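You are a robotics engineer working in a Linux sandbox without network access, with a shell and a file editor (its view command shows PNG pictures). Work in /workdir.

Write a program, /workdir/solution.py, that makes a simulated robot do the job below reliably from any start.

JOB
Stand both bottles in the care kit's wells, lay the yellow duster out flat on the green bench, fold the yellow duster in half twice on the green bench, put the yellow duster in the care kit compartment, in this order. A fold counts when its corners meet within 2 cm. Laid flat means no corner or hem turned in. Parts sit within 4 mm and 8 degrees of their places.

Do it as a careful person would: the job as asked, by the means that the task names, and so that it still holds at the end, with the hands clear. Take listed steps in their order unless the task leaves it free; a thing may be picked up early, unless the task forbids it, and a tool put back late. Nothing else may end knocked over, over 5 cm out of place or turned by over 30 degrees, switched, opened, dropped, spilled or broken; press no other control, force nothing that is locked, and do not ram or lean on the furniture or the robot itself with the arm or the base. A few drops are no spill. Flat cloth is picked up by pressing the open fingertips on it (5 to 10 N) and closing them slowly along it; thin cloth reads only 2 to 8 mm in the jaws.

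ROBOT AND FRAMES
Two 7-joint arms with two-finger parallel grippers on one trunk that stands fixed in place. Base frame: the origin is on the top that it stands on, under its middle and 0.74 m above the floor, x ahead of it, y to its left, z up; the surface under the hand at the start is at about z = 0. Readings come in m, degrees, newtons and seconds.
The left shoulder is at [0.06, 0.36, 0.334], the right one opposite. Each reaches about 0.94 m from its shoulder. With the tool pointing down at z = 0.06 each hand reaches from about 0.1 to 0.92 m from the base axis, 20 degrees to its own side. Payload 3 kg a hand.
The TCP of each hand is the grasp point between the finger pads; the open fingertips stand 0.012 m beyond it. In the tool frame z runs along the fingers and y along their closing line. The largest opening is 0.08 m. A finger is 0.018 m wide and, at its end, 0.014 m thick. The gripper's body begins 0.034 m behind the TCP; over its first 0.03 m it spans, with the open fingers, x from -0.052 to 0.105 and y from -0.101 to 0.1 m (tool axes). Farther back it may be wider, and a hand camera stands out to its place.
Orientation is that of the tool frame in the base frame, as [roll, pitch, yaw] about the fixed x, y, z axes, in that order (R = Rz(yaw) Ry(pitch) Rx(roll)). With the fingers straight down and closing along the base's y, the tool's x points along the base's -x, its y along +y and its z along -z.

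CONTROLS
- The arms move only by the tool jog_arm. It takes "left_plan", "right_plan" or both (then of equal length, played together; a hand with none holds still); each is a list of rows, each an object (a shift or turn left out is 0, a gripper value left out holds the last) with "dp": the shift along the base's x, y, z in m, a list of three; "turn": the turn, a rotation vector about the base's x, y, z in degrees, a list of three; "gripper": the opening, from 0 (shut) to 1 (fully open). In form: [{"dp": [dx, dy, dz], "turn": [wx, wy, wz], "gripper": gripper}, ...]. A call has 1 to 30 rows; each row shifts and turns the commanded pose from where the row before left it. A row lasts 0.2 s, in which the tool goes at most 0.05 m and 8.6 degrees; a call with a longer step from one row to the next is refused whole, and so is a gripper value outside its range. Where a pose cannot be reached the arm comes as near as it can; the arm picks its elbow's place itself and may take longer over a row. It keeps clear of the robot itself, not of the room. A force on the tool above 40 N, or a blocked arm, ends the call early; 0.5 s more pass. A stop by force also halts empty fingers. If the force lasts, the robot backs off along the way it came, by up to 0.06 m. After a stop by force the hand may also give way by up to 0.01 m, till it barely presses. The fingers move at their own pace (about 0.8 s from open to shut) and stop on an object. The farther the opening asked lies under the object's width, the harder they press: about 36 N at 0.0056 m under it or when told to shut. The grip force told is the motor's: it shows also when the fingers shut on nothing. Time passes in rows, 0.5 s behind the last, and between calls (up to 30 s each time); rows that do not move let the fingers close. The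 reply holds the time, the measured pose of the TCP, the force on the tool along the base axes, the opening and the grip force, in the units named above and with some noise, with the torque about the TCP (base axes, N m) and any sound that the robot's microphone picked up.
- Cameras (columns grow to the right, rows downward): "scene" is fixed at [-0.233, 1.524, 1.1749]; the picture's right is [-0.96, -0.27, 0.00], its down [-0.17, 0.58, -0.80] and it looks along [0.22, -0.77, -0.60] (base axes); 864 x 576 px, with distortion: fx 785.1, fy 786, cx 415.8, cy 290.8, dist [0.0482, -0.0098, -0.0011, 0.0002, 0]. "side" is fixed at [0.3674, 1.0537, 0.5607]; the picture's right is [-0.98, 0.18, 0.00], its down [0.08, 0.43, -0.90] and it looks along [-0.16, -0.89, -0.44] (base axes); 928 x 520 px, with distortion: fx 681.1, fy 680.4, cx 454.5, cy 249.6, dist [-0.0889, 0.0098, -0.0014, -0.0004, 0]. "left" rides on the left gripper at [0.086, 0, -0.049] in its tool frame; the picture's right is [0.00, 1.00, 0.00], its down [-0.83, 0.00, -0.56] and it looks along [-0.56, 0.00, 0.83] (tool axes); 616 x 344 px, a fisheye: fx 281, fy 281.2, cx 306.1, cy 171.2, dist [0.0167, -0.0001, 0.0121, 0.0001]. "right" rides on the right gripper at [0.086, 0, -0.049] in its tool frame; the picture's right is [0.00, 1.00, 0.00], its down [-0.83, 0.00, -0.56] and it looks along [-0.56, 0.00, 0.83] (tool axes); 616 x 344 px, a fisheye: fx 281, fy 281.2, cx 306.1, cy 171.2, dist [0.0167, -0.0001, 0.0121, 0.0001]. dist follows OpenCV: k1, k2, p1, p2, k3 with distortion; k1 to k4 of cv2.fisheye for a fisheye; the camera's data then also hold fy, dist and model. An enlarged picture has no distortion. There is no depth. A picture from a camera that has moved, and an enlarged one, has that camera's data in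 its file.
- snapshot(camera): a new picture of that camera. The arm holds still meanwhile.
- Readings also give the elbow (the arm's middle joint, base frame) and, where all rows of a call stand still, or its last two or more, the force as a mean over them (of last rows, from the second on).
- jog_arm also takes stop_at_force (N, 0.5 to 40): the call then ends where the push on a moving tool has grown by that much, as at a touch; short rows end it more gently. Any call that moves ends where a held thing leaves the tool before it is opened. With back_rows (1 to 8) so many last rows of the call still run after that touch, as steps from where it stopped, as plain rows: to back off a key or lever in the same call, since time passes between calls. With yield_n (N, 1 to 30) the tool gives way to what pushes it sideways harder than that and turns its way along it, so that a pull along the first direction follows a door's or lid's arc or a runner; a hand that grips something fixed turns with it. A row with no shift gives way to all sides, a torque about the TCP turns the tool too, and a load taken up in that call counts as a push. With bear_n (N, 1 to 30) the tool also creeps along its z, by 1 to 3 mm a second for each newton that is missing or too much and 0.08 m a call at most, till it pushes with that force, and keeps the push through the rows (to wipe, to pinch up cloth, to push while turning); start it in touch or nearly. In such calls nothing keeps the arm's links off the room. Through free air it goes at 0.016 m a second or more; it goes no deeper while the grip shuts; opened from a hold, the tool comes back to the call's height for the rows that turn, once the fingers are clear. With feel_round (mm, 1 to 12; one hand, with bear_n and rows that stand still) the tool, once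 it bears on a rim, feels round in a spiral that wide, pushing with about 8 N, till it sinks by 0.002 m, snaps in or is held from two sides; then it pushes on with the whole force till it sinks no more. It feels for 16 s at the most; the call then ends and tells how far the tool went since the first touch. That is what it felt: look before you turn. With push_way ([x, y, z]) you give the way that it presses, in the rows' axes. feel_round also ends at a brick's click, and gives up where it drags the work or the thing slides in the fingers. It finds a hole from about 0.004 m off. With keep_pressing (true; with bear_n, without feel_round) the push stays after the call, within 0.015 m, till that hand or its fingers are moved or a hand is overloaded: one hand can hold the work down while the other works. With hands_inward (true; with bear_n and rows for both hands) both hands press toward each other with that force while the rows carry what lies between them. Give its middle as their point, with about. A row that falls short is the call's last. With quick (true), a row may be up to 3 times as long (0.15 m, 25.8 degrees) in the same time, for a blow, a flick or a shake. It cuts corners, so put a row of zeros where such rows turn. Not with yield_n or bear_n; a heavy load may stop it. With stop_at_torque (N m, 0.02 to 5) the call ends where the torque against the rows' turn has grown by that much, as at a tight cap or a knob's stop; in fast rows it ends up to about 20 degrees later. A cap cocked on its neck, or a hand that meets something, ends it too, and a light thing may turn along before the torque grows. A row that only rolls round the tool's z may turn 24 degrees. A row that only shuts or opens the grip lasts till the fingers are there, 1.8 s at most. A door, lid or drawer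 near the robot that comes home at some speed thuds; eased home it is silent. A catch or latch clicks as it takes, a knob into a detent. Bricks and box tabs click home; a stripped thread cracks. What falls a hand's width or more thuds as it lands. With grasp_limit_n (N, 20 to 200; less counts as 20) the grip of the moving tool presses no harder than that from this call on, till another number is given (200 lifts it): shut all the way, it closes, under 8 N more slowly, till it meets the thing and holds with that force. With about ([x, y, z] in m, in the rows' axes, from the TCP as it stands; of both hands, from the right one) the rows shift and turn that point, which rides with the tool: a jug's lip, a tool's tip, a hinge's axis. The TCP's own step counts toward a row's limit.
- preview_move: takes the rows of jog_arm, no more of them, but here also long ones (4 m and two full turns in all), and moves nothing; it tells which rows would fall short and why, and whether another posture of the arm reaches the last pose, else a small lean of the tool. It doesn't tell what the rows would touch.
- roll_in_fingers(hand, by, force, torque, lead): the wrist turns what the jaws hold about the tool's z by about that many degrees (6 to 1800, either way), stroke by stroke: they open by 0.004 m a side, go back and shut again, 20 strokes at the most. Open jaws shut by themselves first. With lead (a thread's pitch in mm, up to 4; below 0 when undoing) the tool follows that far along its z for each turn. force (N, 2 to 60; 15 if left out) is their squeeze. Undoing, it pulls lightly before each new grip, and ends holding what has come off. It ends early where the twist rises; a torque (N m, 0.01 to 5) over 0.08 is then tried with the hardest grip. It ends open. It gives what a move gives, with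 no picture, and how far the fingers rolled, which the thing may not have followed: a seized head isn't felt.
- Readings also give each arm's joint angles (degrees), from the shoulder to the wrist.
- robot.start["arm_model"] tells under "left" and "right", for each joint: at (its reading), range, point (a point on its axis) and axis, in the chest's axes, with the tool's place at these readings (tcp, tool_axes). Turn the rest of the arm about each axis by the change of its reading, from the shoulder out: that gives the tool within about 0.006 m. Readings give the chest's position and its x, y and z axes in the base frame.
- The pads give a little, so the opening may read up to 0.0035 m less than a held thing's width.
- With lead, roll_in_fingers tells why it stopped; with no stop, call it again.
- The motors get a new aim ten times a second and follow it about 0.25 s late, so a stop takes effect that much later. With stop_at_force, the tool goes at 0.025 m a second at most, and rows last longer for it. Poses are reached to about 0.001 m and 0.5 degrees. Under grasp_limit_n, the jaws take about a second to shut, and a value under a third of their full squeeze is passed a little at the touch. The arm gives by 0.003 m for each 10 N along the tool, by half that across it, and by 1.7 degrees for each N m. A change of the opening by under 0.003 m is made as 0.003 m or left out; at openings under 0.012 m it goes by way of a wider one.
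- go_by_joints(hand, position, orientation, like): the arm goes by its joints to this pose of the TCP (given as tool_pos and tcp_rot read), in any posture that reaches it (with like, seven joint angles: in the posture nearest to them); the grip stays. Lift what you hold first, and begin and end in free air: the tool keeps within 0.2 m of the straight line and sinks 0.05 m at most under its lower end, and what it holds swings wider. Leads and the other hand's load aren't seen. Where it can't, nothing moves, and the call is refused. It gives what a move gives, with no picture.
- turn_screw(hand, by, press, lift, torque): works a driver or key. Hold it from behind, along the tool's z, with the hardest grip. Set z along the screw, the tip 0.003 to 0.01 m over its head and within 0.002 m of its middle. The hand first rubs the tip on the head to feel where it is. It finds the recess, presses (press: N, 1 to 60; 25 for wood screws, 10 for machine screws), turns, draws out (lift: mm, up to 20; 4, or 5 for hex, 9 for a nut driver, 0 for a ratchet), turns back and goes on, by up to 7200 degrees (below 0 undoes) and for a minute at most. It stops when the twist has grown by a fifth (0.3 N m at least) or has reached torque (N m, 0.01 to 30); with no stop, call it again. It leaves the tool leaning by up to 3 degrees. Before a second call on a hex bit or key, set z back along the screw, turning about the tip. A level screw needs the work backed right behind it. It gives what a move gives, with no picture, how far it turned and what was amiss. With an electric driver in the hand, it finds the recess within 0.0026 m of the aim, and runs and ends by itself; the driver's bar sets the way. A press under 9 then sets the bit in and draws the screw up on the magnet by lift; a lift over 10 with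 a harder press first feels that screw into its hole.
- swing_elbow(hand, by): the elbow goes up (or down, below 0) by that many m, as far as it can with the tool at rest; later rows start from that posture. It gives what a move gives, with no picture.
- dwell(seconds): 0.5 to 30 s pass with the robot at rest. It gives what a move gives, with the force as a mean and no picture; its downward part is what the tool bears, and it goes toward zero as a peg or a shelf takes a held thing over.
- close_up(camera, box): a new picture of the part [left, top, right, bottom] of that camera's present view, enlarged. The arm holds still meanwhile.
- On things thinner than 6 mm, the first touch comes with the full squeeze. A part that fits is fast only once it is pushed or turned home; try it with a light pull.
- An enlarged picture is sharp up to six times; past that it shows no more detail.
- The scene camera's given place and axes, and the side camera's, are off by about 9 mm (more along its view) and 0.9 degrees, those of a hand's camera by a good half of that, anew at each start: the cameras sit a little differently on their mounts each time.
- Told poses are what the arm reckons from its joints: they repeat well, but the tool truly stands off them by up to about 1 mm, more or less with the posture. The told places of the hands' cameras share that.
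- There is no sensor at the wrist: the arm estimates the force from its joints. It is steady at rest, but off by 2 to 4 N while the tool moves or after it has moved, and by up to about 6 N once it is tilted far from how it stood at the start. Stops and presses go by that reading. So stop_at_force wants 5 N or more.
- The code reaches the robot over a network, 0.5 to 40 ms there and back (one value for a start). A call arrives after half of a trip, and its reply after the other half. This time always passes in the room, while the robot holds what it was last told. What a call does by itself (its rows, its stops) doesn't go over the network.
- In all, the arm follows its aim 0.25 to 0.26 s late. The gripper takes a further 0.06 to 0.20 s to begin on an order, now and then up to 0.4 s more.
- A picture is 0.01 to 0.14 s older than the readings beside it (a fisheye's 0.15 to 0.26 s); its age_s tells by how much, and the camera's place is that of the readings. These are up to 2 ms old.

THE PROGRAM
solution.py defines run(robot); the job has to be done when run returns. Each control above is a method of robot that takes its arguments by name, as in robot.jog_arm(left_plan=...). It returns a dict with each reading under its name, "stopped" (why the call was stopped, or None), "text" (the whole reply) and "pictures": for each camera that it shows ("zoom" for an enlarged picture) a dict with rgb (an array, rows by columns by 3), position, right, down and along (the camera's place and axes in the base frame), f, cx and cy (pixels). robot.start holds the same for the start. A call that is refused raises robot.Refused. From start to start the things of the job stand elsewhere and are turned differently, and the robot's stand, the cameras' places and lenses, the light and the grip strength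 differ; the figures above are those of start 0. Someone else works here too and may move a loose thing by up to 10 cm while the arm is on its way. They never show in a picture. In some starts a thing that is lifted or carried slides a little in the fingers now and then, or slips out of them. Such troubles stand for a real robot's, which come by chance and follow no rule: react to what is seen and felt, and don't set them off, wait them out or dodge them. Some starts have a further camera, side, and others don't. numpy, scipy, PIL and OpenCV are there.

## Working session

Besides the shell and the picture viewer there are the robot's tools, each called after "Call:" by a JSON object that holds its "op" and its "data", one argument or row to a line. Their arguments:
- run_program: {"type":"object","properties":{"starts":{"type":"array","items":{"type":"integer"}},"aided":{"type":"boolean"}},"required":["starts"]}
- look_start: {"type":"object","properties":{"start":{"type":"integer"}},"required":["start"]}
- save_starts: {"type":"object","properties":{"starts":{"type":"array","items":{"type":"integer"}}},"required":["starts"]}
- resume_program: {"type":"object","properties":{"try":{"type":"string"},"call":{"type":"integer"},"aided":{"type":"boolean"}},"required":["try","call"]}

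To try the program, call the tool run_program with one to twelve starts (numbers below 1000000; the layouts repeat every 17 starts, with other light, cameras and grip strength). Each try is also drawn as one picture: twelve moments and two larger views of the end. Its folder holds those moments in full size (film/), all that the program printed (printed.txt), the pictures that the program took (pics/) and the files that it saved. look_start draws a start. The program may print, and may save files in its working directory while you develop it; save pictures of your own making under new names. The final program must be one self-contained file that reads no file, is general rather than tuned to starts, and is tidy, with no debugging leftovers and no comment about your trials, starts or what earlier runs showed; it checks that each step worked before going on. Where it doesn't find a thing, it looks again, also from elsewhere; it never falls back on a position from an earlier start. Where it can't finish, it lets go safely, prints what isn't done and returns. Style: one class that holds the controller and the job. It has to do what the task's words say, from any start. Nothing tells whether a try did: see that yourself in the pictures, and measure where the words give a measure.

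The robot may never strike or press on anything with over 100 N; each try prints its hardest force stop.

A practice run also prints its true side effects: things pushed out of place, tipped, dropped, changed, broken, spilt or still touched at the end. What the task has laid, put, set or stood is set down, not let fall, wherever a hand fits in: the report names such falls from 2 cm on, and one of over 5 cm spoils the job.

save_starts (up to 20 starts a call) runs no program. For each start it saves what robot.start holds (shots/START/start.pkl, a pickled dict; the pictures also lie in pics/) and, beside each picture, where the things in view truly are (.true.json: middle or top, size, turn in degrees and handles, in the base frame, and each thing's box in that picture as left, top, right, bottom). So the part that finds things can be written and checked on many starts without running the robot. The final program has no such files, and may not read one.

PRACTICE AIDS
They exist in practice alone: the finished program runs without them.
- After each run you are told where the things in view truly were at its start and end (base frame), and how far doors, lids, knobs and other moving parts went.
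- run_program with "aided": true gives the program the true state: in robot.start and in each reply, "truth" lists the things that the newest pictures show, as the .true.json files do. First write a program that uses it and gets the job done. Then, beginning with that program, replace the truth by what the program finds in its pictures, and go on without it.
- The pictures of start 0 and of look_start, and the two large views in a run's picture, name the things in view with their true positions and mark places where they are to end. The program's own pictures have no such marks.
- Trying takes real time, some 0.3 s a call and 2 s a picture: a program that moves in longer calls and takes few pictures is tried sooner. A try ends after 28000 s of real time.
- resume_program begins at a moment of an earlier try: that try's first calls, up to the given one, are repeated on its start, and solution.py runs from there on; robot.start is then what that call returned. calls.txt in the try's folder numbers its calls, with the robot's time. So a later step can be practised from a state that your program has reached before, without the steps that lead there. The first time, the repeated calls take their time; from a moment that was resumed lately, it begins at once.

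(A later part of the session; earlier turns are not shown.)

```bash
cd /workdir && cat src/30_seeing.py
```

```text
    # ------------------------------------------------------------------ seeing

    def picture(self, hand, target=None, width=360):
        """An enlarged view, so many pixels of the hand's camera wide, around a point if one is given."""
        camera = self.robot.start['pictures'][hand]
        size = np.array(camera['rgb'].shape[1::-1])
        middle = size * [0.5, 0.39]
        if target is not None:
            pose = self.measured(hand)
            rotation = rotation_of(pose)
            middle = pixels_of(dict(camera, place=pose[:3] + rotation.apply(CAMERA_MOUNT),
                                    axes=rotation.apply(CAMERA_AXES).T), target)
        middle = np.clip(middle, [width / 2, 40], size - [width / 2, 40])
        half = np.minimum(width / 2, np.minimum(middle, size - middle))
        box = [int(value) for value in (*(middle - half), *(middle + half))]
        view = self.robot.close_up(camera=hand, box=box)['pictures']['zoom']
        view = self.placed(dict(view, hand=hand), self.camera_error[hand])
        self.add_colours(view)
        self.hide_fingers(view)
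        return view

    @staticmethod
    def placed(view, error):
        """The view with its camera's place and axes corrected by the mounting error."""
        axes = np.array([view['right'], view['down'], view['along']], float).T
        return dict(view, place=np.array(view['position']) + axes @ error[:3],
                    axes=axes @ Rotation.from_rotvec(error[3:]).as_matrix())

    def add_colours(self, view):
        """Adds log redness, blueness and brightness, each measured against the green bench."""
        red, green, blue = np.moveaxis(np.log(blurred(view['rgb'], 0.8) + 4), 2, 0)
        colours = np.dstack([red - green, blue - green, green])
        lit = colours[::3, ::3].reshape(-1, 3)
        lit = lit[(lit[:, 2] > np.log(35)) & (lit[:, 1] < 0.05)]
        known = self.bench_colour.get(view['hand'])
        limit = np.percentile(lit[:, 0], 5) + 0.12 if known is None else known[0] + 0.12
        bench = lit[lit[:, 0] < limit]
        if known is None or len(bench) > 3000:
            self.bench_colour[view['hand']] = np.median(bench, axis=0)
        view['red'], view['blue'], view['light'] = np.moveaxis(colours - self.bench_colour[view['hand']], 2, 0)
        view['bench'] = (view['red'] < 0.14) & (np.abs(view['blue']) < 0.17) & (view['light'] > -1.2)
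        view['yellow'] = (view['blue'] < -0.33) & (view['red'] > 0.15)
        smooth = blurred(view['rgb'], 0.8) / np.exp(self.bench_colour[view['hand']][2])
        view['smooth'] = np.dstack([smooth, np.ones(smooth.shape[:2])]).astype(np.float32)

    def hide_fingers(self, view):
        """Marks the part of a view that the hand's own fingers may cover."""
        pose = self.measured(view['hand'])
        half = self.state[view['hand'] + '_opening'] / 2
        hidden = np.zeros(view['bench'].shape, np.uint8)
        for side in (-1, 1):
            corners = grid([-0.012, 0.012], side * (half + np.array([-0.002, 0.018])), [-0.04, 0.014])
            corners[:, 1] += side * 0.012 * (corners[:, 2] < 0) * (np.abs(corners[:, 1]) > half + 0.01)
            pixels = pixels_of(view, pose[:3] + rotation_of(pose).apply(corners))
            cv2.fillConvexPoly(hidden, cv2.convexHull(np.clip(pixels, -5000, 5000).astype(np.int32)), 1)
        view['hidden'] = hidden > 0
        view['smooth'][view['hidden'], 3] = 0

    def calibrate(self, views):
        """Finds how the hand cameras truly sit, so that the bench's grain agrees between views."""
        patch, search = 36, 12
        grains = []
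        for view in views:
            grain = top_view(view, blurred(view['light'], 0.8), MAP_ORIGIN, MAP_SHAPE, MAP_CELL)
            bench = top_view(view, view['bench'], MAP_ORIGIN, MAP_SHAPE, MAP_CELL) > 0.99
            bench = cv2.erode(bench.astype(np.uint8), disc(4)).astype(np.float32)
            grain = (grain - blurred(grain * bench, 3.5) / np.maximum(blurred(bench, 3.5), 1e-3)) * bench
            grains.append((np.clip(grain, -0.04, 0.04), cv2.blur(bench, (patch, patch), anchor=(0, 0)) > 0.85))
        matches = []
        for a, b in itertools.combinations(range(len(views)), 2):
            pairs = []
            for row, column in np.argwhere((grains[a][1] & grains[b][1])[::14, ::14]) * 14:
                around = grains[b][0][max(row - search, 0):row + patch + search,
                                      max(column - search, 0):column + patch + search]
                if around.shape != (patch + 2 * search,) * 2:
                    continue
                scores = cv2.matchTemplate(around, grains[a][0][row:row + patch, column:column + patch],
                                           cv2.TM_CCOEFF_NORMED)
                peak = peak_of(scores)
                if peak is not None and scores.max() > 0.33:
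                    middle = np.array([row, column]) + (patch - 1) / 2
                    pairs.append([middle, middle + peak - search])
            if len(pairs) > 3:
                points = np.pad(MAP_ORIGIN + MAP_CELL * np.array(pairs), ((0, 0), (0, 0), (0, 1)))
                matches.append([(views[i], pixels_of(views[i], points[:, k])) for k, i in enumerate((a, b))])
        spread = np.tile([0.003] * 3 + [0.005] * 3, 2)

        def misfit(scaled):
            error = dict(zip(HANDS, (scaled * spread).reshape(2, 6)))
            gaps = [np.subtract(*(on_level(self.placed(view, error[view['hand']]), pixels, 0.0)
                                  for view, pixels in match)).ravel() for match in matches]
            return np.concatenate([*gaps, scaled * 0.001])

        scaled = np.zeros(12)
        for tolerance in (0.004, 0.001):
            scaled = least_squares(misfit, scaled, loss='cauchy', f_scale=tolerance, diff_step=1e-3).x
        self.camera_error = dict(zip(HANDS, (scaled * spread).reshape(2, 6)))
        return [self.placed(view, self.camera_error[view['hand']]) for view in views]

    def kit_outline(self, cell):
        """The kit and a margin around it, as a polygon on the map in cells of this size."""
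        outline = self.on_kit(SQUARE * (KIT_HALF + 0.02))
        return np.rint((outline - MAP_ORIGIN) / cell)[:, ::-1].astype(np.int32)

    def map_bench(self, views):
        """Adds the bench that these views show to the map of free room."""
        for view in views:
            seen = top_view(view, view['bench'], MAP_ORIGIN, MAP_SHAPE, MAP_CELL) > 0.5
            self.free |= cv2.morphologyEx(seen.astype(np.uint8), cv2.MORPH_OPEN, disc(3))
        for place, _ in self.bottles.values():
            cv2.circle(self.free, np.rint((place - MAP_ORIGIN) / MAP_CELL)[::-1].astype(int).tolist(), 25, 1, -1)
        self.free |= cv2.dilate(max((self.cloth_mask(view, MAP_CELL) for view in views), key=np.sum), disc(3))
        _, parts, stats, _ = cv2.connectedComponentsWithStats(self.free)
        bench = parts == 1 + np.argmax(stats[1:, cv2.CC_STAT_AREA])
        self.walls = (MAP_ORIGIN[0] + MAP_CELL * np.flatnonzero(bench.sum(axis=1) > 40)[-1] - 0.008,
                      MAP_ORIGIN[1] + MAP_CELL * np.flatnonzero(bench.sum(axis=0) > 40)[0] + 0.008)
        free = (bench & ~self.overhang).astype(np.uint8)
        if self.kit is not None:
            cv2.fillPoly(free, [self.kit_outline(MAP_CELL)], 1)
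        free = cv2.morphologyEx(free, cv2.MORPH_CLOSE, disc(4))
        self.room = cv2.distanceTransform(free, cv2.DIST_L2, 5) * MAP_CELL

    def map_overhangs(self, views):
        """Marks the brush's red handle, which juts out over bench that is seen to be free."""
        votes = sum(top_view(view, view['red'] > 0.66, MAP_ORIGIN, MAP_SHAPE, MAP_CELL, HANDLE_HEIGHT) for view in views)
        votes[:round((self.walls[0] - 0.13 - MAP_ORIGIN[0]) / MAP_CELL)] = 0
        self.overhang = cv2.dilate((votes > 2.5).astype(np.uint8), disc(2)) > 0

    def cloth_mask(self, view, cell):
        """The duster's silhouette on the map, in cells of this size."""
        shape = np.rint(np.array(MAP_SHAPE) * MAP_CELL / cell).astype(int)
        yellow = top_view(view, view['yellow'], MAP_ORIGIN, shape, cell, 0.002) > 0.5
        bench = top_view(view, view['bench'], MAP_ORIGIN, shape, cell, 0.002) > 0.5
        if self.kit is not None:
            bench = cv2.fillPoly(bench.astype(np.uint8), [self.kit_outline(cell)], 1)
        count, parts, stats, _ = cv2.connectedComponentsWithStats(yellow.astype(np.uint8))
        mask = np.zeros(shape, np.uint8)
        for part in 1 + np.argsort(-stats[1:, cv2.CC_STAT_AREA])[:min(count - 1, 4)]:
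            piece = (parts == part).astype(np.uint8)
            rim = cv2.dilate(piece, disc(round(0.01 / cell))) > cv2.dilate(piece, disc(round(0.004 / cell)))
            if piece.sum() * cell ** 2 > 0.004 and bench[rim].mean() > 0.4:
                outlines, _ = cv2.findContours(piece, cv2.RETR_EXTERNAL, cv2.CHAIN_APPROX_NONE)
                return cv2.drawContours(mask, outlines, -1, 1, -1)
        return mask

    def find_kit(self, views):
        """The kit's (x, y, yaw) from its colours and then its edges, or None; once known, it is sought nearby."""
        cell, shape = 2 * MAP_CELL, np.array(MAP_SHAPE) // 2
        body, floor = np.zeros((2, *shape), np.float32)
        for view in views:
            red = (view['red'] > 0.6) & (view['blue'] > -0.02) & ~view['hidden']
            wood = (view['red'] > 0.28) & (view['light'] < 0.3) & ~view['yellow'] & ~view['hidden']
            levels = [top_view(view, 1.0 * (red | wood) - view['bench'], MAP_ORIGIN, shape, cell, z) for z in (0, KIT_TOP)]
            body += np.min(levels, axis=0)
            floor += top_view(view, red, MAP_ORIGIN, shape, cell, KIT_TOP / 2)
        places = MAP_ORIGIN + cell * grid(*map(np.arange, shape)).reshape(*shape, 2)
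        offsets = cell * grid(*[np.arange(-50, 51)] * 2).reshape(101, 101, 2)
        yaws, away = np.arange(0.0, 360, 3), np.zeros(shape)
        if self.kit is not None:
            yaws, away = self.kit[2] + np.arange(-39.0, 40, 3), np.linalg.norm(places - self.kit[:2], axis=2)
        found = []
        for yaw in yaws:
            local = turned(offsets, -yaw)
            outside = (np.abs(local) - KIT_HALF).max(axis=2)
            inside = np.all(np.abs(local - COMPARTMENT_MIDDLE) < COMPARTMENT_HALF, axis=2)
            kernels = (2.0 * (outside < 0) - (outside < 0.03), 2.0 * inside - (outside < 0))
            scores = sum(cv2.filter2D(np.clip(image, -1, 1), -1, kernel) for image, kernel in zip((body, floor), kernels))
            scores = scores * cell ** 2 - 0.01 * away - (away > 0.15)
            found.append((scores.max(), *places.reshape(-1, 2)[np.argmax(scores)], wrapped(yaw)))
        score, *kit = max(found)
        if score < (0.06 if self.kit is None else 0.008):
            return None
        views = sorted(views, key=lambda view: np.linalg.norm(view['place'][:2] - kit[:2]))[:4]
        fits = [self.fit_kit(views, np.array(kit), 0.003)]
        if self.kit is not None and np.linalg.norm(self.kit[:2] - kit[:2]) < 0.02:
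            edges, strength = self.fit_kit(views, self.kit, 0.001)
            fits.append((edges, 1.15 * strength))
        log('   kit score', score, np.array(kit), fits)
        return max(fits, key=lambda fit: fit[1])[0]

    def follow_kit(self, views):
        """Updates where the kit and the bottles in it stand. Returns whether it was seen."""
        kit = self.find_kit(views)
        if kit is not None:
            self.kit = kit
            self.bottles.update({name: (self.on_kit(BOTTLES[name]['well']), floor)
                                 for name, (_, floor) in self.bottles.items() if floor})
        return kit is not None

    @staticmethod
    def fit_kit(views, start, step):
        """Moves the kit's model onto the edges in these views."""
        ring = np.array([heading(angle) for angle in range(0, 360, 15)])
        outlines = []
        for view in views:
            camera = turned(view['place'][:2] - start[:2], -start[2])
            points = [raised(bottle['well'] + ring * (bottle['radius'] + 0.001), KIT_TOP) for bottle in BOTTLES.values()]
            normals = [ring, ring]
            for normal in np.array([[1, 0], [0, 1], [-1, 0], [0, -1]]):
                line = (normal + np.outer(np.linspace(-0.9, 0.9, 16), across(normal))) * KIT_HALF
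                points.append(raised(line, KIT_TOP if camera @ normal < np.abs(normal) @ KIT_HALF else 0.0))
                normals.append(np.tile(normal, (16, 1)))
            outlines.append((np.concatenate(points), raised(turned(np.concatenate(normals), start[2]), 0.0)))

        def score(candidates, gap):
            total = 0
            for view, (points, normals) in zip(views, outlines):
                places = np.array([kit[:2] + turned(points[:, :2], kit[2]) for kit in candidates])
                total = total + edge_strength(view, raised(places, points[:, 2]), normals, gap)
            return total / len(views)

        return climbed(score, start, (step, step, step * 400))

    @staticmethod
    def bottle_likeness(view, bottle, places, floor):
        """How well (0 to 1) the colours in a view fit this bottle standing at each place."""
        neutral = (view['red'] > 0.05) & (view['red'] < 0.45) & (view['blue'] > -0.12) & ~view['hidden']
        toward = view['place'][:2] - places
        toward /= np.linalg.norm(toward, axis=1, keepdims=True) + 1e-9

        def mean_of(image, radius, z, angles):
            points = np.stack([places + radius * turned(toward, angle) for angle in angles], axis=1)
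            return sampled(view, image.astype(np.float32), raised(points, floor + z)).mean(axis=1)

        cap = (0.006, bottle['height'] - 0.002, range(0, 360, 60))
        shoulder = (0.7 * bottle['radius'] + 0.3 * CAP_RADIUS, bottle['height'] - CAP_HEIGHT - 0.7 * SHOULDER_HEIGHT,
                    range(-75, 76, 30))
        likeness = mean_of(neutral, *cap) * mean_of(neutral if bottle['white'] else view['yellow'], *shoulder)
        cap_light = mean_of(view['light'], *cap)
        if not bottle['white']:
            return likeness * (cap_light < 0.4)
        return (likeness * mean_of(view['light'] > 0.15, *shoulder)
                * np.clip((mean_of(view['light'], *shoulder) - cap_light) / 0.4, 0, 1))

    def find_bottle(self, views, name, near=None, floor=0.0):
        """Where this bottle stands, or None; near limits the search to the reach of a nudge."""
        bottle = BOTTLES[name]
        if near is None:
            places = grid(np.arange(0.1, self.walls[0], 0.003), np.arange(self.walls[1], 0.15, 0.003))
        else:
            places = near + grid(*[np.arange(-0.13, 0.13, 0.002)] * 2)
        likeness = np.array([self.bottle_likeness(view, bottle, places, floor) for view in views])
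        best = np.argmax(likeness.sum(axis=0))
        witnesses = [view for view, like in zip(views, likeness[:, best]) if like > 0.5]
        if len(witnesses) < min(2, len(views)):
            return None
        fits = [self.fit_bottle(witnesses, bottle, places[best], floor)]
        if near is not None and np.linalg.norm(places[best] - near) < 0.025:
            place, strength = self.fit_bottle(witnesses, bottle, near, floor)
            fits.append((place, 1.15 * strength))
        log('   bottle fits', near, fits)
        return max(fits, key=lambda fit: fit[1])[0]

    @staticmethod
    def fit_bottle(views, bottle, start, floor):
        """Moves a standing bottle's model onto the edges in these views."""
        outlines = []
        top, radius = bottle['height'], bottle['radius']
        for view in views:
            toward = view['place'][:2] - start
            points, normals = [], []
            for size, low, high in ((radius, 0.03, top - CAP_HEIGHT - SHOULDER_HEIGHT), (CAP_RADIUS, top - CAP_HEIGHT, top)):
                tangent = np.degrees(np.arccos(min(size / np.linalg.norm(toward), 1)))
                for side, z in itertools.product((-1, 1), np.linspace(low, high, 10)):
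                    normals.append(heading(bearing(toward) + side * tangent))
                    points.append([*(size * normals[-1]), floor + z])
            for size, z, facing in ((CAP_RADIUS, top - 0.0005, 180), (CAP_RADIUS, top - CAP_HEIGHT, 0),
                                    (radius, bottle['label'][1], 0)):
                for angle in np.linspace(-70, 70, 14):
                    normals.append(heading(bearing(toward) + facing + angle))
                    points.append([*(size * normals[-1]), floor + z])
            outlines.append((np.array(points), raised(normals, 0.0)))

        def score(candidates, gap):
            return np.mean([edge_strength(view, raised(candidates, 0.0)[:, None] + points, normals, gap)
                            for view, (points, normals) in zip(views, outlines)], axis=0)

        return climbed(score, start, (0.0015, 0.0015))

    def survey(self):
        """Looks over the bench from several poses with both hands, calibrates, and finds the things."""
        views = []
        for x, y, z, yaw, pitch, roll in ((0.42, 0.33, 0.4, 0, 15, 0), (0.45, 0.22, 0.33, -65, 25, 0),
                                          (0.4, 0.36, 0.3, 35, 5, 0), (0.44, 0.2, 0.36, 0, 18, 12)):
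            self.move({hand: pose_of((x, side * y), z, side * yaw, pitch, side * roll) for hand, side in SIDE.items()},
                      {'rows': 1})
            views += [self.picture(hand) for hand in HANDS]
        views = self.calibrate(views)
        self.map_bench(views)
        self.map_overhangs(views)
        self.kit = self.find_kit(views)
        for name in BOTTLES:
            place = self.find_bottle(views, name)
            if place is not None:
                self.bottles[name] = (place, 0.0)
        self.map_bench(views)

    def look_at(self, hand, target, distance=0.3, yaw=None, width=300):
        """Takes a picture of a point from about that far, from a pose that is free and close by."""
        options = grid(np.arange(-180, 181, 15), [5, 15, 26, 36, 46], [-20, 0, 20], [distance, distance * 1.12])
        poses = np.column_stack([np.zeros((len(options), 3)), options[:, :3], np.full(len(options), FULL_OPENING)])
        sight = np.array([-np.sin(np.radians(28)), 0, np.cos(np.radians(28))])
        poses[:, :3] = target - rotation_of(poses).apply(CAMERA_MOUNT + options[:, 3:] * sight)
        aside = {OTHER[hand]: self.resting(OTHER[hand])}
        cost = (np.abs(poses[:, 3] - (self.aim[hand][3] if yaw is None else yaw)) / (90 if yaw is None else 30)
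                + np.hypot(poses[:, 4] - 26, poses[:, 5]) / 20 + options[:, 3] / distance
                + 300 * np.maximum(0.012 - self.pair_margins({hand: poses, **aside}), 0))
        self.travel({hand: poses[np.argmin(cost)]})
        return self.picture(hand, target, width)

    def check_kit(self):
        """Looks at the kit again, since it may have been moved; from elsewhere too, if it isn't seen."""
        views = []
        for yaw, distance in ((None, 0.4), (45, 0.46), (-45, 0.46)):
            views.append(self.look_at(RIGHT, raised(self.kit[:2], KIT_TOP), distance, yaw, 340))
            if self.follow_kit(views):
                return self.map_bench(views)
        raise Trouble('the care kit is not to be seen')
```

```bash
cd /workdir && cat src/40_bottles.py src/50_duster.py
```

```text
    # ------------------------------------------------------------------ bottles

    def plan_bottle(self, name):
        """The hand, and its poses at the bottle's cap and in the well, for carrying it upright."""
        bottle, (place, floor) = BOTTLES[name], self.bottles[name]
        well, grip = self.on_kit(bottle['well']), bottle['height'] - 0.004
        others, self.bottles = self.bottles, {key: spot for key, spot in self.bottles.items() if key != name}
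        yaws, plans = np.arange(-180.0, 181.0, 10.0), []
        for hand, pitch in itertools.product(HANDS, range(-40, 65, 10)):
            picks = np.array([pose_of(place, floor + grip, yaw, pitch, opening=0.06) for yaw in yaws])
            drops = np.array([pose_of(well, KIT_FLOOR + grip, yaw, pitch, opening=0.04) for yaw in yaws])
            lacks = [np.maximum(0.011 - np.min([self.margins(hand, stage) for stage in (
                poses, changed(poses, z=poses[0, 2] + 0.04), drawn_back(poses, 0.05))], axis=0), 0)
                for poses in (picks, drops)]
            cost = (300 * np.add.outer(*lacks) + np.abs(np.subtract.outer(yaws, yaws)) / 150
                    + np.abs(yaws - self.aim[hand][3])[:, None] / 200 + abs(pitch) / (40 if pitch > 0 else 25)
                    + (1.5 if hand == LEFT else 0))
            pick, drop = np.unravel_index(np.argmin(cost), cost.shape)
            plans.append((cost.min(), hand, picks[pick], drops[drop]))
        self.bottles = others
        return min(plans, key=lambda plan: plan[0])[1:]

    def take_bottle(self, name):
        """Grips the bottle by its cap. Returns the hand and its poses here and in the well, or None."""
        hand, pick, drop = self.plan_bottle(name)
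        if not self.travel({hand: changed(drawn_back(pick, 0.05), opening=FULL_OPENING)}):
            return None
        place, floor = self.bottles.pop(name)
        seen = self.find_bottle([self.picture(hand, pick[:3] - [0, 0, 0.03], 260)], name, place, floor)
        if seen is None:
            return None
        if np.linalg.norm(seen - place) > 0.015:
            self.bottles[name] = (seen, floor)
            return None
        pick = changed(pick, xy=seen)
        if self.move({hand: drawn_back(pick, 0.035)}, {hand: pick, 'step': 0.02}, {'rows': 1}):
            self.move({hand: changed(pick, opening=0.03)}, {hand: changed(pick, opening=0.0)}, {'rows': 1})
        if self.holds_cap(hand):
            return hand, pick, drop
        self.let_go(hand, 0.06)
        return None

    def holds_cap(self, hand):
        return abs(self.state[hand + '_opening'] - 2 * CAP_RADIUS) < 0.005 and self.aim[hand][6] == 0

    def let_go(self, hand, opening):
        """Opens the jaws where they are and draws the hand back."""
        self.load.pop(hand, None)
        pose = changed(self.aim[hand], opening=opening)
        self.move({hand: pose}, {hand: drawn_back(pose, 0.05), 'step': 0.025}, {'rows': 1})

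    def set_in_well(self, hand, name, drop):
        """Carries the held bottle low to its well and eases it in. Returns whether it went in."""
        bottle, seated = BOTTLES[name], drop[2]
        self.load[hand] = np.array([[0, 0, -depth, bottle['radius']]
                                    for depth in (0.03, 0.055, bottle['height'] - bottle['radius'] - 0.006)])
        over = changed(drop, z=seated + KIT_TOP - KIT_FLOOR + 0.008, opening=0.0)
        for _ in range(4):
            aside = changed(over, xy=over[:2] + (0.035 + 0.0004 * max(over[4], 0)) * heading(over[3]))
            if not self.carry(hand, aside if self.margins(hand, aside)[0] > 0 else over):
                return False
            self.follow_kit([self.picture(hand, raised(over[:2], KIT_TOP), 320)])
            log('RES kit', self.kit)
            expected, over = over, changed(over, xy=self.on_kit(bottle['well']))
            if np.linalg.norm(over - expected) < 0.008:
                break
            turns = np.arange(-90.0, 91, 10)
            poses = changed(np.tile(over, (len(turns), 1)), yaw=over[3] + turns)
            lack = np.maximum(0.011 - np.minimum(self.margins(hand, poses), self.margins(hand, changed(poses, z=seated))), 0)
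            over = poses[np.argmin(300 * lack + np.abs(turns) / 150)]
        self.move({hand: over}, {'rows': 1})
        self.move({hand: changed(over, z=seated - 0.002)}, step=0.005, stop_at_force=6)
        log('RES first', name, self.aim[hand][2] - seated, over)
        for width in (4, 12):
            if self.aim[hand][2] > seated + 0.012 and self.holds_cap(hand):
                self.move({hand: self.aim[hand], 'rows': 2}, bear_n=10, feel_round=width, push_way=[0, 0, -1])
                log('RES felt', name, self.aim[hand][2] - seated, self.aim[hand][:2] - over[:2])
        return self.aim[hand][2] < seated + 0.012

    def set_back(self, hand, pick):
        """Stands the held bottle where it was taken from."""
        self.carry(hand, changed(pick, z=self.aim[hand][2] + 0.01, opening=0.0))
        self.move({hand: changed(self.aim[hand], z=pick[2] - 0.003)}, step=0.005, stop_at_force=6)

    def look_for_bottle(self, name, near):
        """Looks for a bottle from above where it last was, then from elsewhere."""
        views = []
        for target, yaw in ((near, None), (near, 60), (self.kit[:2], 0), ((0.42, -0.15), 0)):
            views.append(self.look_at(RIGHT, raised(target, 0.05), 0.33, yaw, 360))
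            place = self.find_bottle(views[-2:], name, near if len(views) < 3 else None)
            if place is not None:
                self.bottles[name] = (place, 0.0)
                return
        raise Trouble('the ' + name + ' is not to be seen standing')

    def stow_bottle(self, name):
        """Stands a bottle in its well, and sees that it stands there."""
        bottle, last = BOTTLES[name], np.array([0.45, -0.3])
        for _ in range(6):
            if name not in self.bottles:
                self.look_for_bottle(name, last)
            last = self.bottles[name][0]
            held = self.take_bottle(name)
            if not held:
                continue
            hand, pick, drop = held
            if not self.set_in_well(hand, name, drop) and self.holds_cap(hand):
                self.set_back(hand, pick)
            last = self.aim[hand][:2]
            self.let_go(hand, 0.04)
            well = self.on_kit(bottle['well'])
            if np.linalg.norm(last - well) < 0.02:
                view = self.picture(hand, raised(well, 0.07), 260)
                place = self.find_bottle([view], name, well, KIT_FLOOR)
                log('RES check', name, None if place is None else place - well)
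                if place is not None and np.linalg.norm(place - well) < 0.007:
                    self.bottles[name] = (well, KIT_FLOOR)
                    return
        raise Trouble('the ' + name + ' is not in its well')

    # ------------------------------------------------------------------ seeing the duster

    def see_duster(self):
        """The duster's outline as seen from above; looks again, also from elsewhere, if it isn't seen whole."""
        targets = [self.duster_place, self.duster_place, (0.38, 0.3), (0.38, -0.1), self.kit[:2], (0.3, 0.1)]
        for attempt in range(8):
            target = np.array(targets[attempt % len(targets)])
            hand = LEFT if target[1] > -0.08 else RIGHT
            view = self.look_at(hand, raised(target, 0.0), 0.46 + 0.03 * min(attempt, 2), 0, 310 + 16 * min(attempt, 2))
            mask = self.cloth_mask(view, 0.001)
            if not mask.any():
                continue
            outline = max(cv2.findContours(mask, cv2.RETR_EXTERNAL, cv2.CHAIN_APPROX_NONE)[0], key=len)
            outline = MAP_ORIGIN + 0.001 * outline[:, 0, ::-1]
            self.duster_place = middle = (outline.min(axis=0) + outline.max(axis=0)) / 2
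            beyond = outline + 0.006 * (outline - middle) / np.linalg.norm(outline - middle, axis=1, keepdims=True)
            if sampled(view, view['smooth'], raised(beyond, 0.0))[:, 3].min() > 0.5:
                self.map_bench([view])
                return self.described(view, outline)
            targets.insert(attempt + 1, middle)
        raise Trouble('the duster is not to be seen')

    def described(self, view, outline):
        """The duster's measures, from its outline and from the shading within it.

        Its frame is the least rectangle around it; its quad follows the edges near each corner of that.
        """
        area = cv2.contourArea(outline.astype(np.float32), True)
        outline = outline if area > 0 else outline[::-1]
        outline = np.mean([np.roll(outline, shift, axis=0) for shift in (-1, 0, 1)], axis=0)
        length = np.cumsum(np.linalg.norm(outline - np.roll(outline, 1, axis=0), axis=1))
        steps = np.arange(0, length[-1], 0.002)
        outline = np.column_stack([np.interp(steps, length, column, period=length[-1]) for column in outline.T])
        colours = view['smooth'][..., :3]
        shading = np.linalg.norm(blurred(colours, 0.5) - blurred(colours, 2.5), axis=2)
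        view['shading'] = (shading / np.linalg.norm(colours, axis=2).clip(0.05)).astype(np.float32)
        frame = cv2.boxPoints(cv2.minAreaRect(outline.astype(np.float32))).astype(float)
        frame = frame if cv2.contourArea(frame.astype(np.float32), True) > 0 else frame[::-1]
        size = np.sort(np.linalg.norm(frame[:2] - frame[1:3], axis=1))
        quad = np.zeros((4, 2))
        for index, point in enumerate(frame):
            sides = unit(frame[[index - 1, index - 3]] - point)
            local = (outline - point) @ sides.T
            bands = [local[(np.abs(local[:, 1 - axis] - 0.035) < 0.02) & (local[:, axis] < 0.04), axis] for axis in (0, 1)]
            quad[index] = point + np.array([np.median(band) if len(band) else 0.04 for band in bands]) @ sides
        edges = np.roll(quad, -1, axis=0) - quad
        depth = np.min([(outline - start) @ across(unit(edge)) for start, edge in zip(quad, edges)], axis=0)
        u, v = np.meshgrid(*[np.linspace(0.025, 0.975, 200)] * 2, indexing='ij')
        points = np.dstack([(1 - u) * (1 - v), u * (1 - v), u * v, (1 - u) * v]) @ quad
        light = sampled(view, np.log(colours[..., :2].mean(axis=2) + 0.02), raised(points, 0.002))
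        return dict(view=view, outline=outline, area=abs(area) / DUSTER ** 2, fill=abs(area) / size.prod(), frame=frame,
                    size=size, middle=frame.mean(axis=0), quad=quad, sides=np.linalg.norm(edges, axis=1),
                    missing=np.linalg.norm(outline[:, None] - quad, axis=2).min(axis=0), waviness=np.abs(depth).max(),
                    relief=np.abs(blurred(light, 1.5) - blurred(light, 9)).max(), corners=self.corners_of(view, outline))

    @staticmethod
    def corners_of(view, outline):
        """The convex corners of an outline, which runs anticlockwise with points 2 mm apart.

        A corner's merit, and that of its hems, is the log odds of its being the duster's own rather than a fold:
        a fold is rounded, and so is shaded differently from the cloth beside it.
        """
        count = len(outline)
        before, after = (np.roll(outline, shift, axis=0) - outline for shift in (8, -8))
        angles = (np.degrees(np.arctan2(*before.T[::-1]) - np.arctan2(*after.T[::-1]))) % 360
        inward = unit(np.roll(outline, -3, axis=0) - np.roll(outline, 3, axis=0))[:, None, ::-1] * [-1, 1]
        bands = sampled(view, np.log(view['smooth'][..., :2].clip(0.02)).mean(axis=2),
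                        raised(outline[:, None] + inward * np.array([[2, 3, 4, 12, 15, 18]]).T / 1000, 0.002))
        rounding = np.abs(bands[:, :3].mean(axis=1) - bands[:, 3:].mean(axis=1))
        corners = []
        for index in np.flatnonzero((angles < 135) & (angles <= np.min(
                [np.roll(angles, shift) for shift in range(-7, 8)], axis=0))):
            lines, runs, shades = [], [], []
            for way in (1, -1):
                points = outline[(index + way * np.arange(3, count // 2)) % count]
                run = 8
                while run < min(len(points), 160):
                    off = (points[:run] - points[0]) @ across(unit(points[run] - points[0]))
                    bend = unit(points[run] - points[run - 5]) @ unit(points[run - 5] - points[max(run - 25, 0)])
                    if np.abs(off).max() > 0.002 + 0.00008 * run or bend < 0.8:
                        break
                    run += 1
                near = points[:int(np.clip(run - 3, 6, 25))]
                direction = np.linalg.svd(near - near.mean(axis=0))[2][0]
                lines.append((near.mean(axis=0), direction * np.sign(direction @ (near[-1] - near[0]))))
                runs.append(points[max(run - 3, 0)])
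                shades.append([rounding[(index + way * np.arange(6, end)) % count].mean() for end in (22, run)])
            (first, along), (second, back) = lines
            angle = (bearing(back) - bearing(along)) % 360
            point = outline[index]
            if 30 < angle < 150:
                point = first + along * ((second - first) @ across(back)) / (along @ across(back))
            blunt = np.linalg.norm(outline - point, axis=1).min()
            near, whole = np.transpose(shades)
            corners.append(dict(tip=outline[index], point=point if blunt < 0.012 else outline[index],
                                merit=-0.9 * np.log(near.sum() + 0.003) - 0.04 * abs(angle - 90) - 1.5,
                                hems=-0.55 * np.log(whole + 0.003) - 200 * blunt - 0.7, sides=(along, back), ends=runs,
                                runs=np.linalg.norm(np.array(runs) - point, axis=1)))
        return corners

    @staticmethod
    def shading_at(duster, points):
        return sampled(duster['view'], duster['view']['shading'], raised(points, 0.002))

    @staticmethod
    def curling_corners(duster):
        """The two corners on the diagonal that crosses the twill's ribs, which are the ones that curl."""
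        count, cell, view = 320, 0.0005, duster['view']
        weave = top_view(view, np.log(view['rgb'][..., :2].mean(axis=2) + 4), duster['middle'] - count * cell / 2,
                         (count, count), cell, 0.002)
        power = np.abs(np.fft.fft2((weave - blurred(weave, 8)) * np.outer(*[np.hanning(count)] * 2))) ** 2
        waves = grid(*[np.fft.fftfreq(count, cell)] * 2)
        ribs = np.abs(np.linalg.norm(waves, axis=1) * TWILL - 1) < 0.2
        return max((duster['quad'][first::2] for first in (0, 1)), key=lambda pair: power.ravel()[
            ribs & (np.abs(unit(waves) @ unit(pair[1] - pair[0])) > 0.98)].max())
```

```bash
cd /workdir && cat src/60_cloth.py
```

```text
    # ------------------------------------------------------------------ handling the duster

    def off_kit(self, points):
        """How far points on the bench are from the kit."""
        return np.linalg.norm(np.maximum(np.abs(turned(points - self.kit[:2], -self.kit[2])) - KIT_HALF, 0), axis=-1)

    def ground_room(self, points):
        """How far points on the bench are from anything that stands on it."""
        cells = np.clip(np.rint((points - MAP_ORIGIN) / MAP_CELL).astype(int), 0, np.array(MAP_SHAPE) - 1)
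        return np.minimum(self.room[cells[..., 0], cells[..., 1]], self.off_kit(points))

    def place_for(self, size, wish):
        """The middle of a free patch of bench of this size (along x and y), as little beside the wished one as can be."""
        middles = grid([wish[0]], np.arange(-0.1, 0.3, 0.01))
        patch = grid(*(np.linspace(-length / 2, length / 2, 12) for length in size))
        room = self.ground_room(middles[:, None] + patch).min(axis=1)
        return middles[np.argmin(np.linalg.norm(middles - wish, axis=1) + 5 * np.maximum(0.06 - room, 0))]

    def touch_height(self, pose):
        """The TCP's height when the fingertips touch the bare bench, or the kit's floor."""
        inside = np.all(np.abs(turned(pose[:2] - self.kit[:2], -self.kit[2])) < KIT_HALF)
        return 0.012 * np.cos(np.radians(pose[4])) + 0.007 * abs(np.sin(np.radians(pose[4]))) + KIT_FLOOR * inside

    def above(self, poses, height):
        """These poses with the fingertips at a height over the ground."""
        return {hand: changed(pose, z=self.touch_height(pose) + height) for hand, pose in poses.items()}

    def holds_cloth(self, hand):
        return self.aim[hand][6] < 0.01 and self.state[hand + '_opening'] > 0.0008

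    def press(self, poses, clear, depth):
        """Lowers each hand from a clear height till it meets the cloth, and presses it in by depth."""
        self.move(self.above(poses, clear))
        near, floor = self.above(poses, min(clear, 0.008)), self.above(poses, min(0.0003, 0.0028 - depth))
        for hand in poses:
            self.move({hand: near[hand], 'step': 0.005}, {hand: floor[hand], 'step': 0.002}, stop_at_force=7)
        log('touch', {h: round(self.measured(h)[2] - self.touch_height(poses[h]), 4) for h in poses})
        pressed = {hand: changed(pose, z=max(self.measured(hand)[2] - depth, pose[2])) for hand, pose in floor.items()}
        self.move(pressed)
        return pressed

    def work_jaws(self, poses, inward, openings):
        """Takes pressed jaws through openings; the finger on the inward side, if there is one, stays in place.

        Without one the hands still creep a little, so that the robot doesn't wait for the jaws at each opening.
        """
        slides = {hand: 0.05 * heading(pose[3] + 90) if inward is None else inward / 2 for hand, pose in poses.items()}
        self.move(*({hand: changed(pose, pose[:2] + slides[hand] * (pose[6] - opening), opening=opening)
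                     for hand, pose in poses.items() for opening in [openings[hand][stage]]}
                    for stage in range(len(next(iter(openings.values()))))), {'rows': 4})

    def pinch(self, poses, clear, inward=None, readings=None, depth=0.0025):
        """Presses the open fingertips on the cloth and closes them. Returns whether all hands then hold cloth.

        A hand whose jaws read outside their range of readings wipes its pleat out and tries a wider or narrower one.
        """
        hands, readings = list(poses), dict(zip(poses, readings or [ANY_LAYERS] * 2))
        for attempt in range(3):
            pressed = self.press(poses, clear, depth)
            self.pinch_width.update({hand: pose[6] for hand, pose in poses.items()})
            openings = {hand: [*np.linspace(pose[6], 0.013, 5), 0.0] for hand, pose in poses.items()}
            self.work_jaws(pressed, inward, {hand: stages[1:] for hand, stages in openings.items()})
            for _ in range(3):
                self.move({hand: changed(self.aim[hand], z=self.aim[hand][2] + 0.002, opening=0.0) for hand in poses
                           if self.state['stopped'] or (self.state[hand + '_finger_force'] < 12
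                                                        and self.state[hand + '_opening'] > 0.004)}, {'rows': 3})
            log('RES pinch', attempt, {h: (self.state[h + '_opening'], self.state[h + '_finger_force'], poses[h][[0, 1, 3, 4, 6]]) for h in poses})
            lack = {hand: np.sign(np.clip(reading, *readings[hand]) - reading)
                    for hand in poses for reading in [self.state[hand + '_opening']]}
            poses = {hand: changed(pose, opening=min(pose[6] + 0.007 * lack[hand], FULL_OPENING))
                     for hand, pose in poses.items() if lack[hand]}
            if attempt == 2 or not poses:
                break
            self.work_jaws({hand: pressed[hand] for hand in poses}, inward, {hand: openings[hand][-2::-1] for hand in poses})
            self.move(self.above({hand: self.aim[hand] for hand in poses}, clear))
        return all(map(self.holds_cloth, hands))

    def drop_cloth(self):
        """Lowers whatever cloth is held to the bench, opens the jaws and lifts the hands."""
        hands = [hand for hand in HANDS if self.aim[hand][6] == 0 or self.aim[hand][2] < 0.08]
        if hands:
            low, high = self.leaned({hand: [changed(self.aim[hand], z=z) for z in (0.024, TRAVEL_HEIGHT)] for hand in hands})
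            self.move({hand: low[hand] for hand in hands if self.holds_cloth(hand) and self.aim[hand][2] > 0.04})
            opened = {hand: changed(self.aim[hand], opening=max(self.aim[hand][6], 0.04)) for hand in hands}
            self.move(opened, {'rows': 2}, {hand: changed(high[hand], opening=opened[hand][6]) for hand in hands})

    @staticmethod
    def carry_tracks(poses, turn, path, apart):
        """Tracks that lift the cloth at these poses, turn it, and take the middle of the hands along a path."""
        centre = np.mean([pose[:2] for pose in poses], axis=0)
        top = path[0][2]
        stops = [(centre + (path[0][:2] - centre) * share, z, share, None)
                 for share, z in ((0, 0.014), (0, 0.1), (0.33, 0.7 * top), (0.66, top), (1, top))]
        stops += [(point[:2], point[2], 1, apart) for point in path[1:]]
        return [np.array([changed(pose, z=z, yaw=pose[3] + turn * share, xy=xy + turned(
            pose[:2] - centre if width is None else unit(pose[:2] - centre) * width / 2, turn * share))
            for xy, z, share, width in stops]) for pose in poses]

    @staticmethod
    def path_to(end, forward, stops):
        """The TCP's points at stops, each a distance short of the end and a height of the fingertips."""
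        return [raised(end - forward * short, 0.012 + height) for short, height in stops]

    @staticmethod
    def glide(length, travel):
        """Stops on which cloth that hangs this long touches the bench on the move, and trails behind."""
        return [(travel, length + 0.05), (travel, length + 0.015), (travel - 0.09, length - 0.03), (0.33 * travel, 0.45 * length)]

    def stretched(self, legs, widest):
        """Draws the hands apart till the cloth is taut. Returns the legs with the hands that far apart."""
        line = self.aim[LEFT][:2] - self.aim[RIGHT][:2]
        wider = unit(line) * np.clip((widest - np.linalg.norm(line)) / 2, 0.003, 0.06)
        self.move({hand: changed(self.aim[hand], xy=self.aim[hand][:2] + SIDE[hand] * wider) for hand in HANDS},
                  step=0.003, stop_at_force=6)
        apart = np.linalg.norm(self.aim[LEFT][:2] - self.aim[RIGHT][:2]) - 0.004
        log('RES stretch', round(np.linalg.norm(line), 3), round(apart, 3), self.state['left_wrist_force'], self.state['right_wrist_force'])
        return self.leaned({hand: [changed(leg[hand], xy=(leg[LEFT][:2] + leg[RIGHT][:2] + SIDE[hand] * apart * unit(line)) / 2)
                                   for leg in legs] for hand in HANDS}, SMOOTH)

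    # ------------------------------------------------------------------ laying the duster flat

    @staticmethod
    def tip_spot(duster, tip):
        """A pinch across a tip of the outline: its pose, by how much its yaw may differ, and what the jaws may read."""
        outline = duster['outline']
        inward = unit(outline[np.linalg.norm(outline - tip, axis=1) < 0.05].mean(axis=0) - tip)
        return pose_of(tip + 0.018 * inward, 0.014, bearing(inward), opening=0.05), 35, ANY_LAYERS

    @staticmethod
    def corner_spot(point, along, inward, readings=ANY_LAYERS):
        """A pinch in a corner, for carrying the hem that runs along from it."""
        return pose_of(point + (HEM_INSET + PINCH / 2) * inward + (FINGER_HALF + 0.001) * along, 0.014,
                       bearing(inward) - 90, opening=PINCH), 0, readings

    def hang_out(self, spot):
        """Lifts the duster by one spot and trails it out along y, which brings a corner to its far end.

        Returns where the spot has come to lie, or None.
        """
        pose, play, _ = spot
        middle = self.place_for((0.16, 0.44), (0.4, 0.12))
        ends = [middle + 0.2 * forward for forward in np.array([[0, -1], [0, 1]])]
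        paths = [self.path_to(end, unit(end - middle), self.glide(0.4, 0.5) + [(0.03, 0.05), (0, 0.012)]) for end in ends]
        ways = [(20 * np.maximum(0.1 - self.off_kit(path[0][:2]), 0), self.carry_tracks([pose], 0, path, None), [play])
                for path in paths]
        index, legs = self.approach(self.plans_for(ways), WORST_COST)
        if not legs:
            return None
        if self.pinch(legs[0], 0.03) and self.move(*shut(legs[1:])):
            self.duster_place = middle
        self.drop_cloth()
        return ends[index]

    def spread(self, spots, inward):
        """Lifts the duster by two spots, stretches it between the hands and trails it out along x.

        For a hem, inward is the direction from it into the cloth. Returns whether it was tried.
        """
        poses, plays, readings = zip(*spots)
        line = poses[0][:2] - poses[1][:2]
        if inward is None:
            widest, ahead, stops = 0.39, 0.09, self.glide(0.2, 0.27) + [(0.02, 0.03), (0, 0.012)]
        else:
            widest, ahead, stops = 0.285, 0.05 - HEM_INSET, [*SHAKE, *LANDING, (0, 0.005)]
        apart = np.clip(widest, np.linalg.norm(line), np.linalg.norm(line) + 0.05)
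        ways, courses = [], []
        for angle, side, shift in itertools.product((0, 25, -25, 180, 155, 205), (90, -90), (0.035, 0, -0.035, -0.07)):
            turn, forward = wrapped(angle + side - bearing(line)), heading(angle)
            trails = inward is None or turned(inward, turn) @ forward < 0
            if trails and abs(turn) < 120 and abs(shift - 0.03 * forward[0]) < 0.07:
                middle = self.place_for((0.24, apart + 0.02), (0.39 + 0.01 * forward[0] + shift, 0.02))
                path = self.path_to(middle + ahead * forward, forward, stops)
                ways.append((abs(turn) / 90 + 30 * abs(shift) + 6 * abs(forward[1]),
                             self.carry_tracks(poses, turn, path, apart), plays))
                courses.append((middle, forward))
        index, legs = self.approach(self.plans_for(ways), WORST_COST)
        if not legs:
            return False
        if self.pinch(legs[0], 0.012, readings=readings) and self.move(*shut(legs[1:5])):
            self.duster_place, self.laid = courses[index]
            legs = self.stretched(shut(legs[4:]), widest + 0.03)
            if inward is None:
                self.move(*legs[1:-1], {'rows': 1}, {**self.above(legs[-1], stops[-1][1]), 'step': 0.008}, step=0.035)
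            elif self.shake_out(legs[:2]) and self.land(legs[2:]):
                self.work_jaws(self.press(legs[-1], 0.005, 0.002), -self.laid,
                               {hand: np.linspace(0, self.pinch_width[hand] + 0.002, 4)[1:] for hand in HANDS})
        self.drop_cloth()
        return True

    def shake_out(self, legs):
        """Swings the hanging duster between two legs, so that turned hems and corners fly open."""
        self.shakes = getattr(self, 'shakes', self.robot.id) + 1
        log('RES shake', self.shakes % 3)
        if self.shakes % 3 == 0:
            return self.move(legs[0])
        return self.move(legs[0]) and self.move(*legs[::-1] * 3, {'rows': 10}, step=0.081, quick=True)

    def land(self, legs):
        """Lays the hanging duster down briskly, so that its hem flies back and doesn't turn under."""
        return (self.move({**legs[0], 'step': 0.04}, {'rows': 1}, *legs[1:-1], step=0.1, quick=True)
                and self.move({**self.above(legs[-1], 0.005), 'step': 0.008}))

    def tug(self, duster, second):
        """Presses the fingertips on the most pleated hem, or on the one opposite, and draws it outward.

        Returns whether it was tried.
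        """
        hems = [np.roll(duster['quad'], -index, axis=0) for index in range(4)]
        depths = np.array([np.linalg.norm(hem[2:].mean(axis=0) - hem[:2].mean(axis=0)) for hem in hems])
        shares = grid(np.linspace(0.05, 0.95, 30), np.linspace(0.04, 0.4, 90))
        pleats = [np.mean(self.shading_at(duster, hem[0] + shares @ (hem[[1, 3]] - hem[0])) ** 2) for hem in hems]
        index = (np.argmax(pleats * np.exp(-depths / 0.006)) + 2 * second) % 4
        along = unit(hems[index][1] - hems[index][0])
        outward, way = -across(along), max(depths.max(), DUSTER - 0.01) - depths[index] + 0.035
        tracks = [np.array([pose_of(corner + 0.04 * side * along + (gone - 0.008) * outward, 0.014, bearing(outward), opening=0.05)
                            for gone in (0, way)]) for corner, side in zip(hems[index], (1, -1))]
        legs = self.approach(self.plans_for([(0, tracks, [0, 0])], STEADY), 3 * WORST_COST)[1]
        if not legs:
            return False
        self.tugged = duster['area']
        pressed = self.press(legs[0], 0.01, 0.0012)
        self.move({hand: changed(pose, z=pressed[hand][2]) for hand, pose in legs[1].items()}, {'rows': 1}, step=0.015)
        self.drop_cloth()
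        return True

    def hem_options(self, duster):
        """(merit, two spots, direction into the cloth) of the hems by which the duster can be lifted.

        A merit is the log odds of having the duster's own hem and corners there, rather than folds.
        """
        options, outline, spread_out = [], duster['outline'], duster['area'] > 0.65
        layers = ANY_LAYERS if spread_out else ONE_LAYER

        def merit_of(corner, side):
            patch = corner['point'] + grid(*[np.arange(0.007, 0.06, 0.001)] * 2) @ np.array(corner['sides'])
            return corner['merit'] + corner['hems'][side] - spread_out * np.percentile(self.shading_at(duster, patch), 97) / 0.03

        def whole(along):
            return np.clip((np.ptp(duster['quad'] @ along) - np.ptp(duster['quad'] @ across(along))) / 0.02, -0.8, 0.8)

        for corner, side in itertools.product(duster['corners'], (0, 1)):
            along = unit(corner['ends'][side] - corner['point'])
            inward = across(along) * (1, -1)[side]
            offsets = outline - corner['point']
            reach = np.where(np.abs(offsets @ inward) < 0.025 + 0.12 * offsets @ along, offsets @ along, 0)
            end, length = outline[np.argmax(reach)], reach.max()
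            if corner['runs'][side] < 0.07 or not 0.22 < length < 0.335:
                continue
            spot, merit = self.corner_spot(corner['point'], along, corner['sides'][1 - side], layers), merit_of(corner, side)
            mate = min(duster['corners'], key=lambda other: np.linalg.norm(other['point'] - end))
            if np.linalg.norm(mate['point'] - end) < 0.03 and merit_of(mate, 1 - side) > -0.5 and length > 0.27:
                options.append((1.5 + (merit + merit_of(mate, 1 - side)) / 2 + spread_out * whole(along),
                                [spot, self.corner_spot(mate['point'], -along, mate['sides'][side], layers)], inward))
            elif not spread_out or merit > 0:
                options.append((merit - 9 * abs(length - 0.29) - spread_out, [spot, self.tip_spot(duster, end)], inward))
        if spread_out:
            options += [(1.5 - duster['missing'][[index, index - 1]].sum() / 0.02, *self.frame_hem(duster, index))
                        for index in range(4)]
        return options

    def frame_hem(self, duster, index):
        """The two spots of the hem that ends at this corner of a spread duster, and the direction into the cloth."""
        frame, outline = duster['frame'][[index - 1, index]], duster['outline']
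        along = unit(frame[1] - frame[0])
        nearest = [outline[np.argmin(np.linalg.norm(outline - point, axis=1))] for point in frame]
        return [self.corner_spot(point, way * along, across(along)) for point, way in zip(nearest, (1, -1))], across(along)

    def turn_out(self, anchor, forward):
        """Flips a hem or corner that lies turned back: one fingertip holds the cloth, the other pushes forward."""
        openings = np.linspace(0.008, FULL_OPENING, 10)
        track = np.array([pose_of(anchor + forward * opening / 2, 0.018, bearing(forward) - 90, opening=opening)
                          for opening in openings[[0, -1]]])
        legs = self.approach(self.plans_for([(0, [track], [0])], STEADY), 2 * WORST_COST)[1]
        if legs:
            (hand, pose), = self.press(legs[0], 0.018, 0.002).items()
            self.move(*({hand: tipped(changed(pose, pose[:2] + forward * (opening - openings[0]) / 2, opening=opening), forward,
                                      -np.degrees(0.0008 / (opening + 0.014)))} for opening in openings), {'rows': 2})
            self.move({hand: changed(self.aim[hand], z=TRAVEL_HEIGHT)})

    @staticmethod
    def is_flat(duster, leeway):
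        """Whether the duster is a full, smooth square with straight hems and four sharp corners."""
        log('flat?', leeway, duster['sides'], duster['waviness'], duster['missing'], duster['relief'])
        return (DUSTER - duster['sides'].min() < min(0.007 * leeway, 0.011) and duster['waviness'] < 0.0052 * leeway
                and duster['missing'].max() < min(0.0072 * leeway, 0.009) and duster['relief'] < 0.11 * leeway ** 2)

    def touch_up(self, duster, tried):
        """Mends a nearly flat duster by a means that isn't yet in the list of those tried. Returns whether there was one.

        A turned corner is wiped out, and a pleat is tugged out.
        """
        if duster['area'] < 0.62 or duster['fill'] < 0.84:
            return False
        for index in np.argsort(-duster['missing']):
            corner, outward = duster['quad'][index], unit(duster['quad'][index] - duster['middle'])
            way = tuple(np.sign(turned(outward, 20)))
            if 0.0072 <= duster['missing'][index] < 0.035 and way not in tried:
                tried.append(way)
                self.turn_out(corner - (2 * duster['missing'][index] + 0.03) * outward, outward)
                return True
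        while duster['missing'].max() < 0.011 and tried.count('tug') < 2:
            tried.append('tug')
            if self.tug(duster, tried.count('tug') == 2 and duster['area'] < self.tugged + 0.018):
                return True
        return False

    def lay_flat(self):
        """Lifts the duster and trails it out, by ever better spots, till it lies flat.

        Hung by any spot it shows a corner, hung by that the opposite one, and spread by both a hem.
        """
        best, stalled, hangs, tried, held, leeway = 0.0, 0, 0, [], np.array([0.4, -0.5]), 1.0
        for _ in range(80):
            duster = self.see_duster()
            if self.is_flat(duster, leeway):
                return duster
            leeway = min(leeway + 0.04 * (duster['area'] > 0.94), 1.5)
            if self.touch_up(duster, tried):
                continue
            tried = []
            best, stalled = (duster['area'], 0) if duster['area'] > min(best + 0.045, 0.73) else (best, stalled + 1)
            outline = duster['outline'][::2]
            apart = np.linalg.norm(outline[:, None] - outline, axis=2)
            tips = [self.tip_spot(duster, outline[index]) for index in np.unravel_index(np.argmax(apart), apart.shape)]
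            options = [option for option in self.hem_options(duster) if option[0] > stalled - 0.3 or duster['area'] > 0.73]
            options = sorted(options, key=lambda option: self.chance.normal(-option[0], 0.25))[:4]
            if hangs and apart.max() > 0.365 - 0.02 * hangs:
                options.append((0, tips, None))
            log('  merits', stalled, [round(o[0], 1) for o in options], np.round([c['merit'] for c in duster['corners']], 1))
            if stalled < 4 and any(self.spread(*option[1:]) for option in options):
                hangs = 0
                continue
            corners = sorted(duster['corners'], key=lambda corner: -corner['merit'])
            spots = [self.tip_spot(duster, corner['tip']) for corner in corners
                     if corner['merit'] > 0.8 and min(corner['runs']) > 0.03]
            spots = (spots + sorted(tips, key=lambda spot: -np.linalg.norm(spot[0][:2] - held))) * (hangs < 4)
            ends = map(self.hang_out, spots + [self.tip_spot(duster, point) for point in self.chance.choice(outline, 6)])
            held = next((end for end in ends if end is not None), held)
            best, hangs = 0.0, hangs % 4 + 1
        raise Trouble('the duster does not lie flat')
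```

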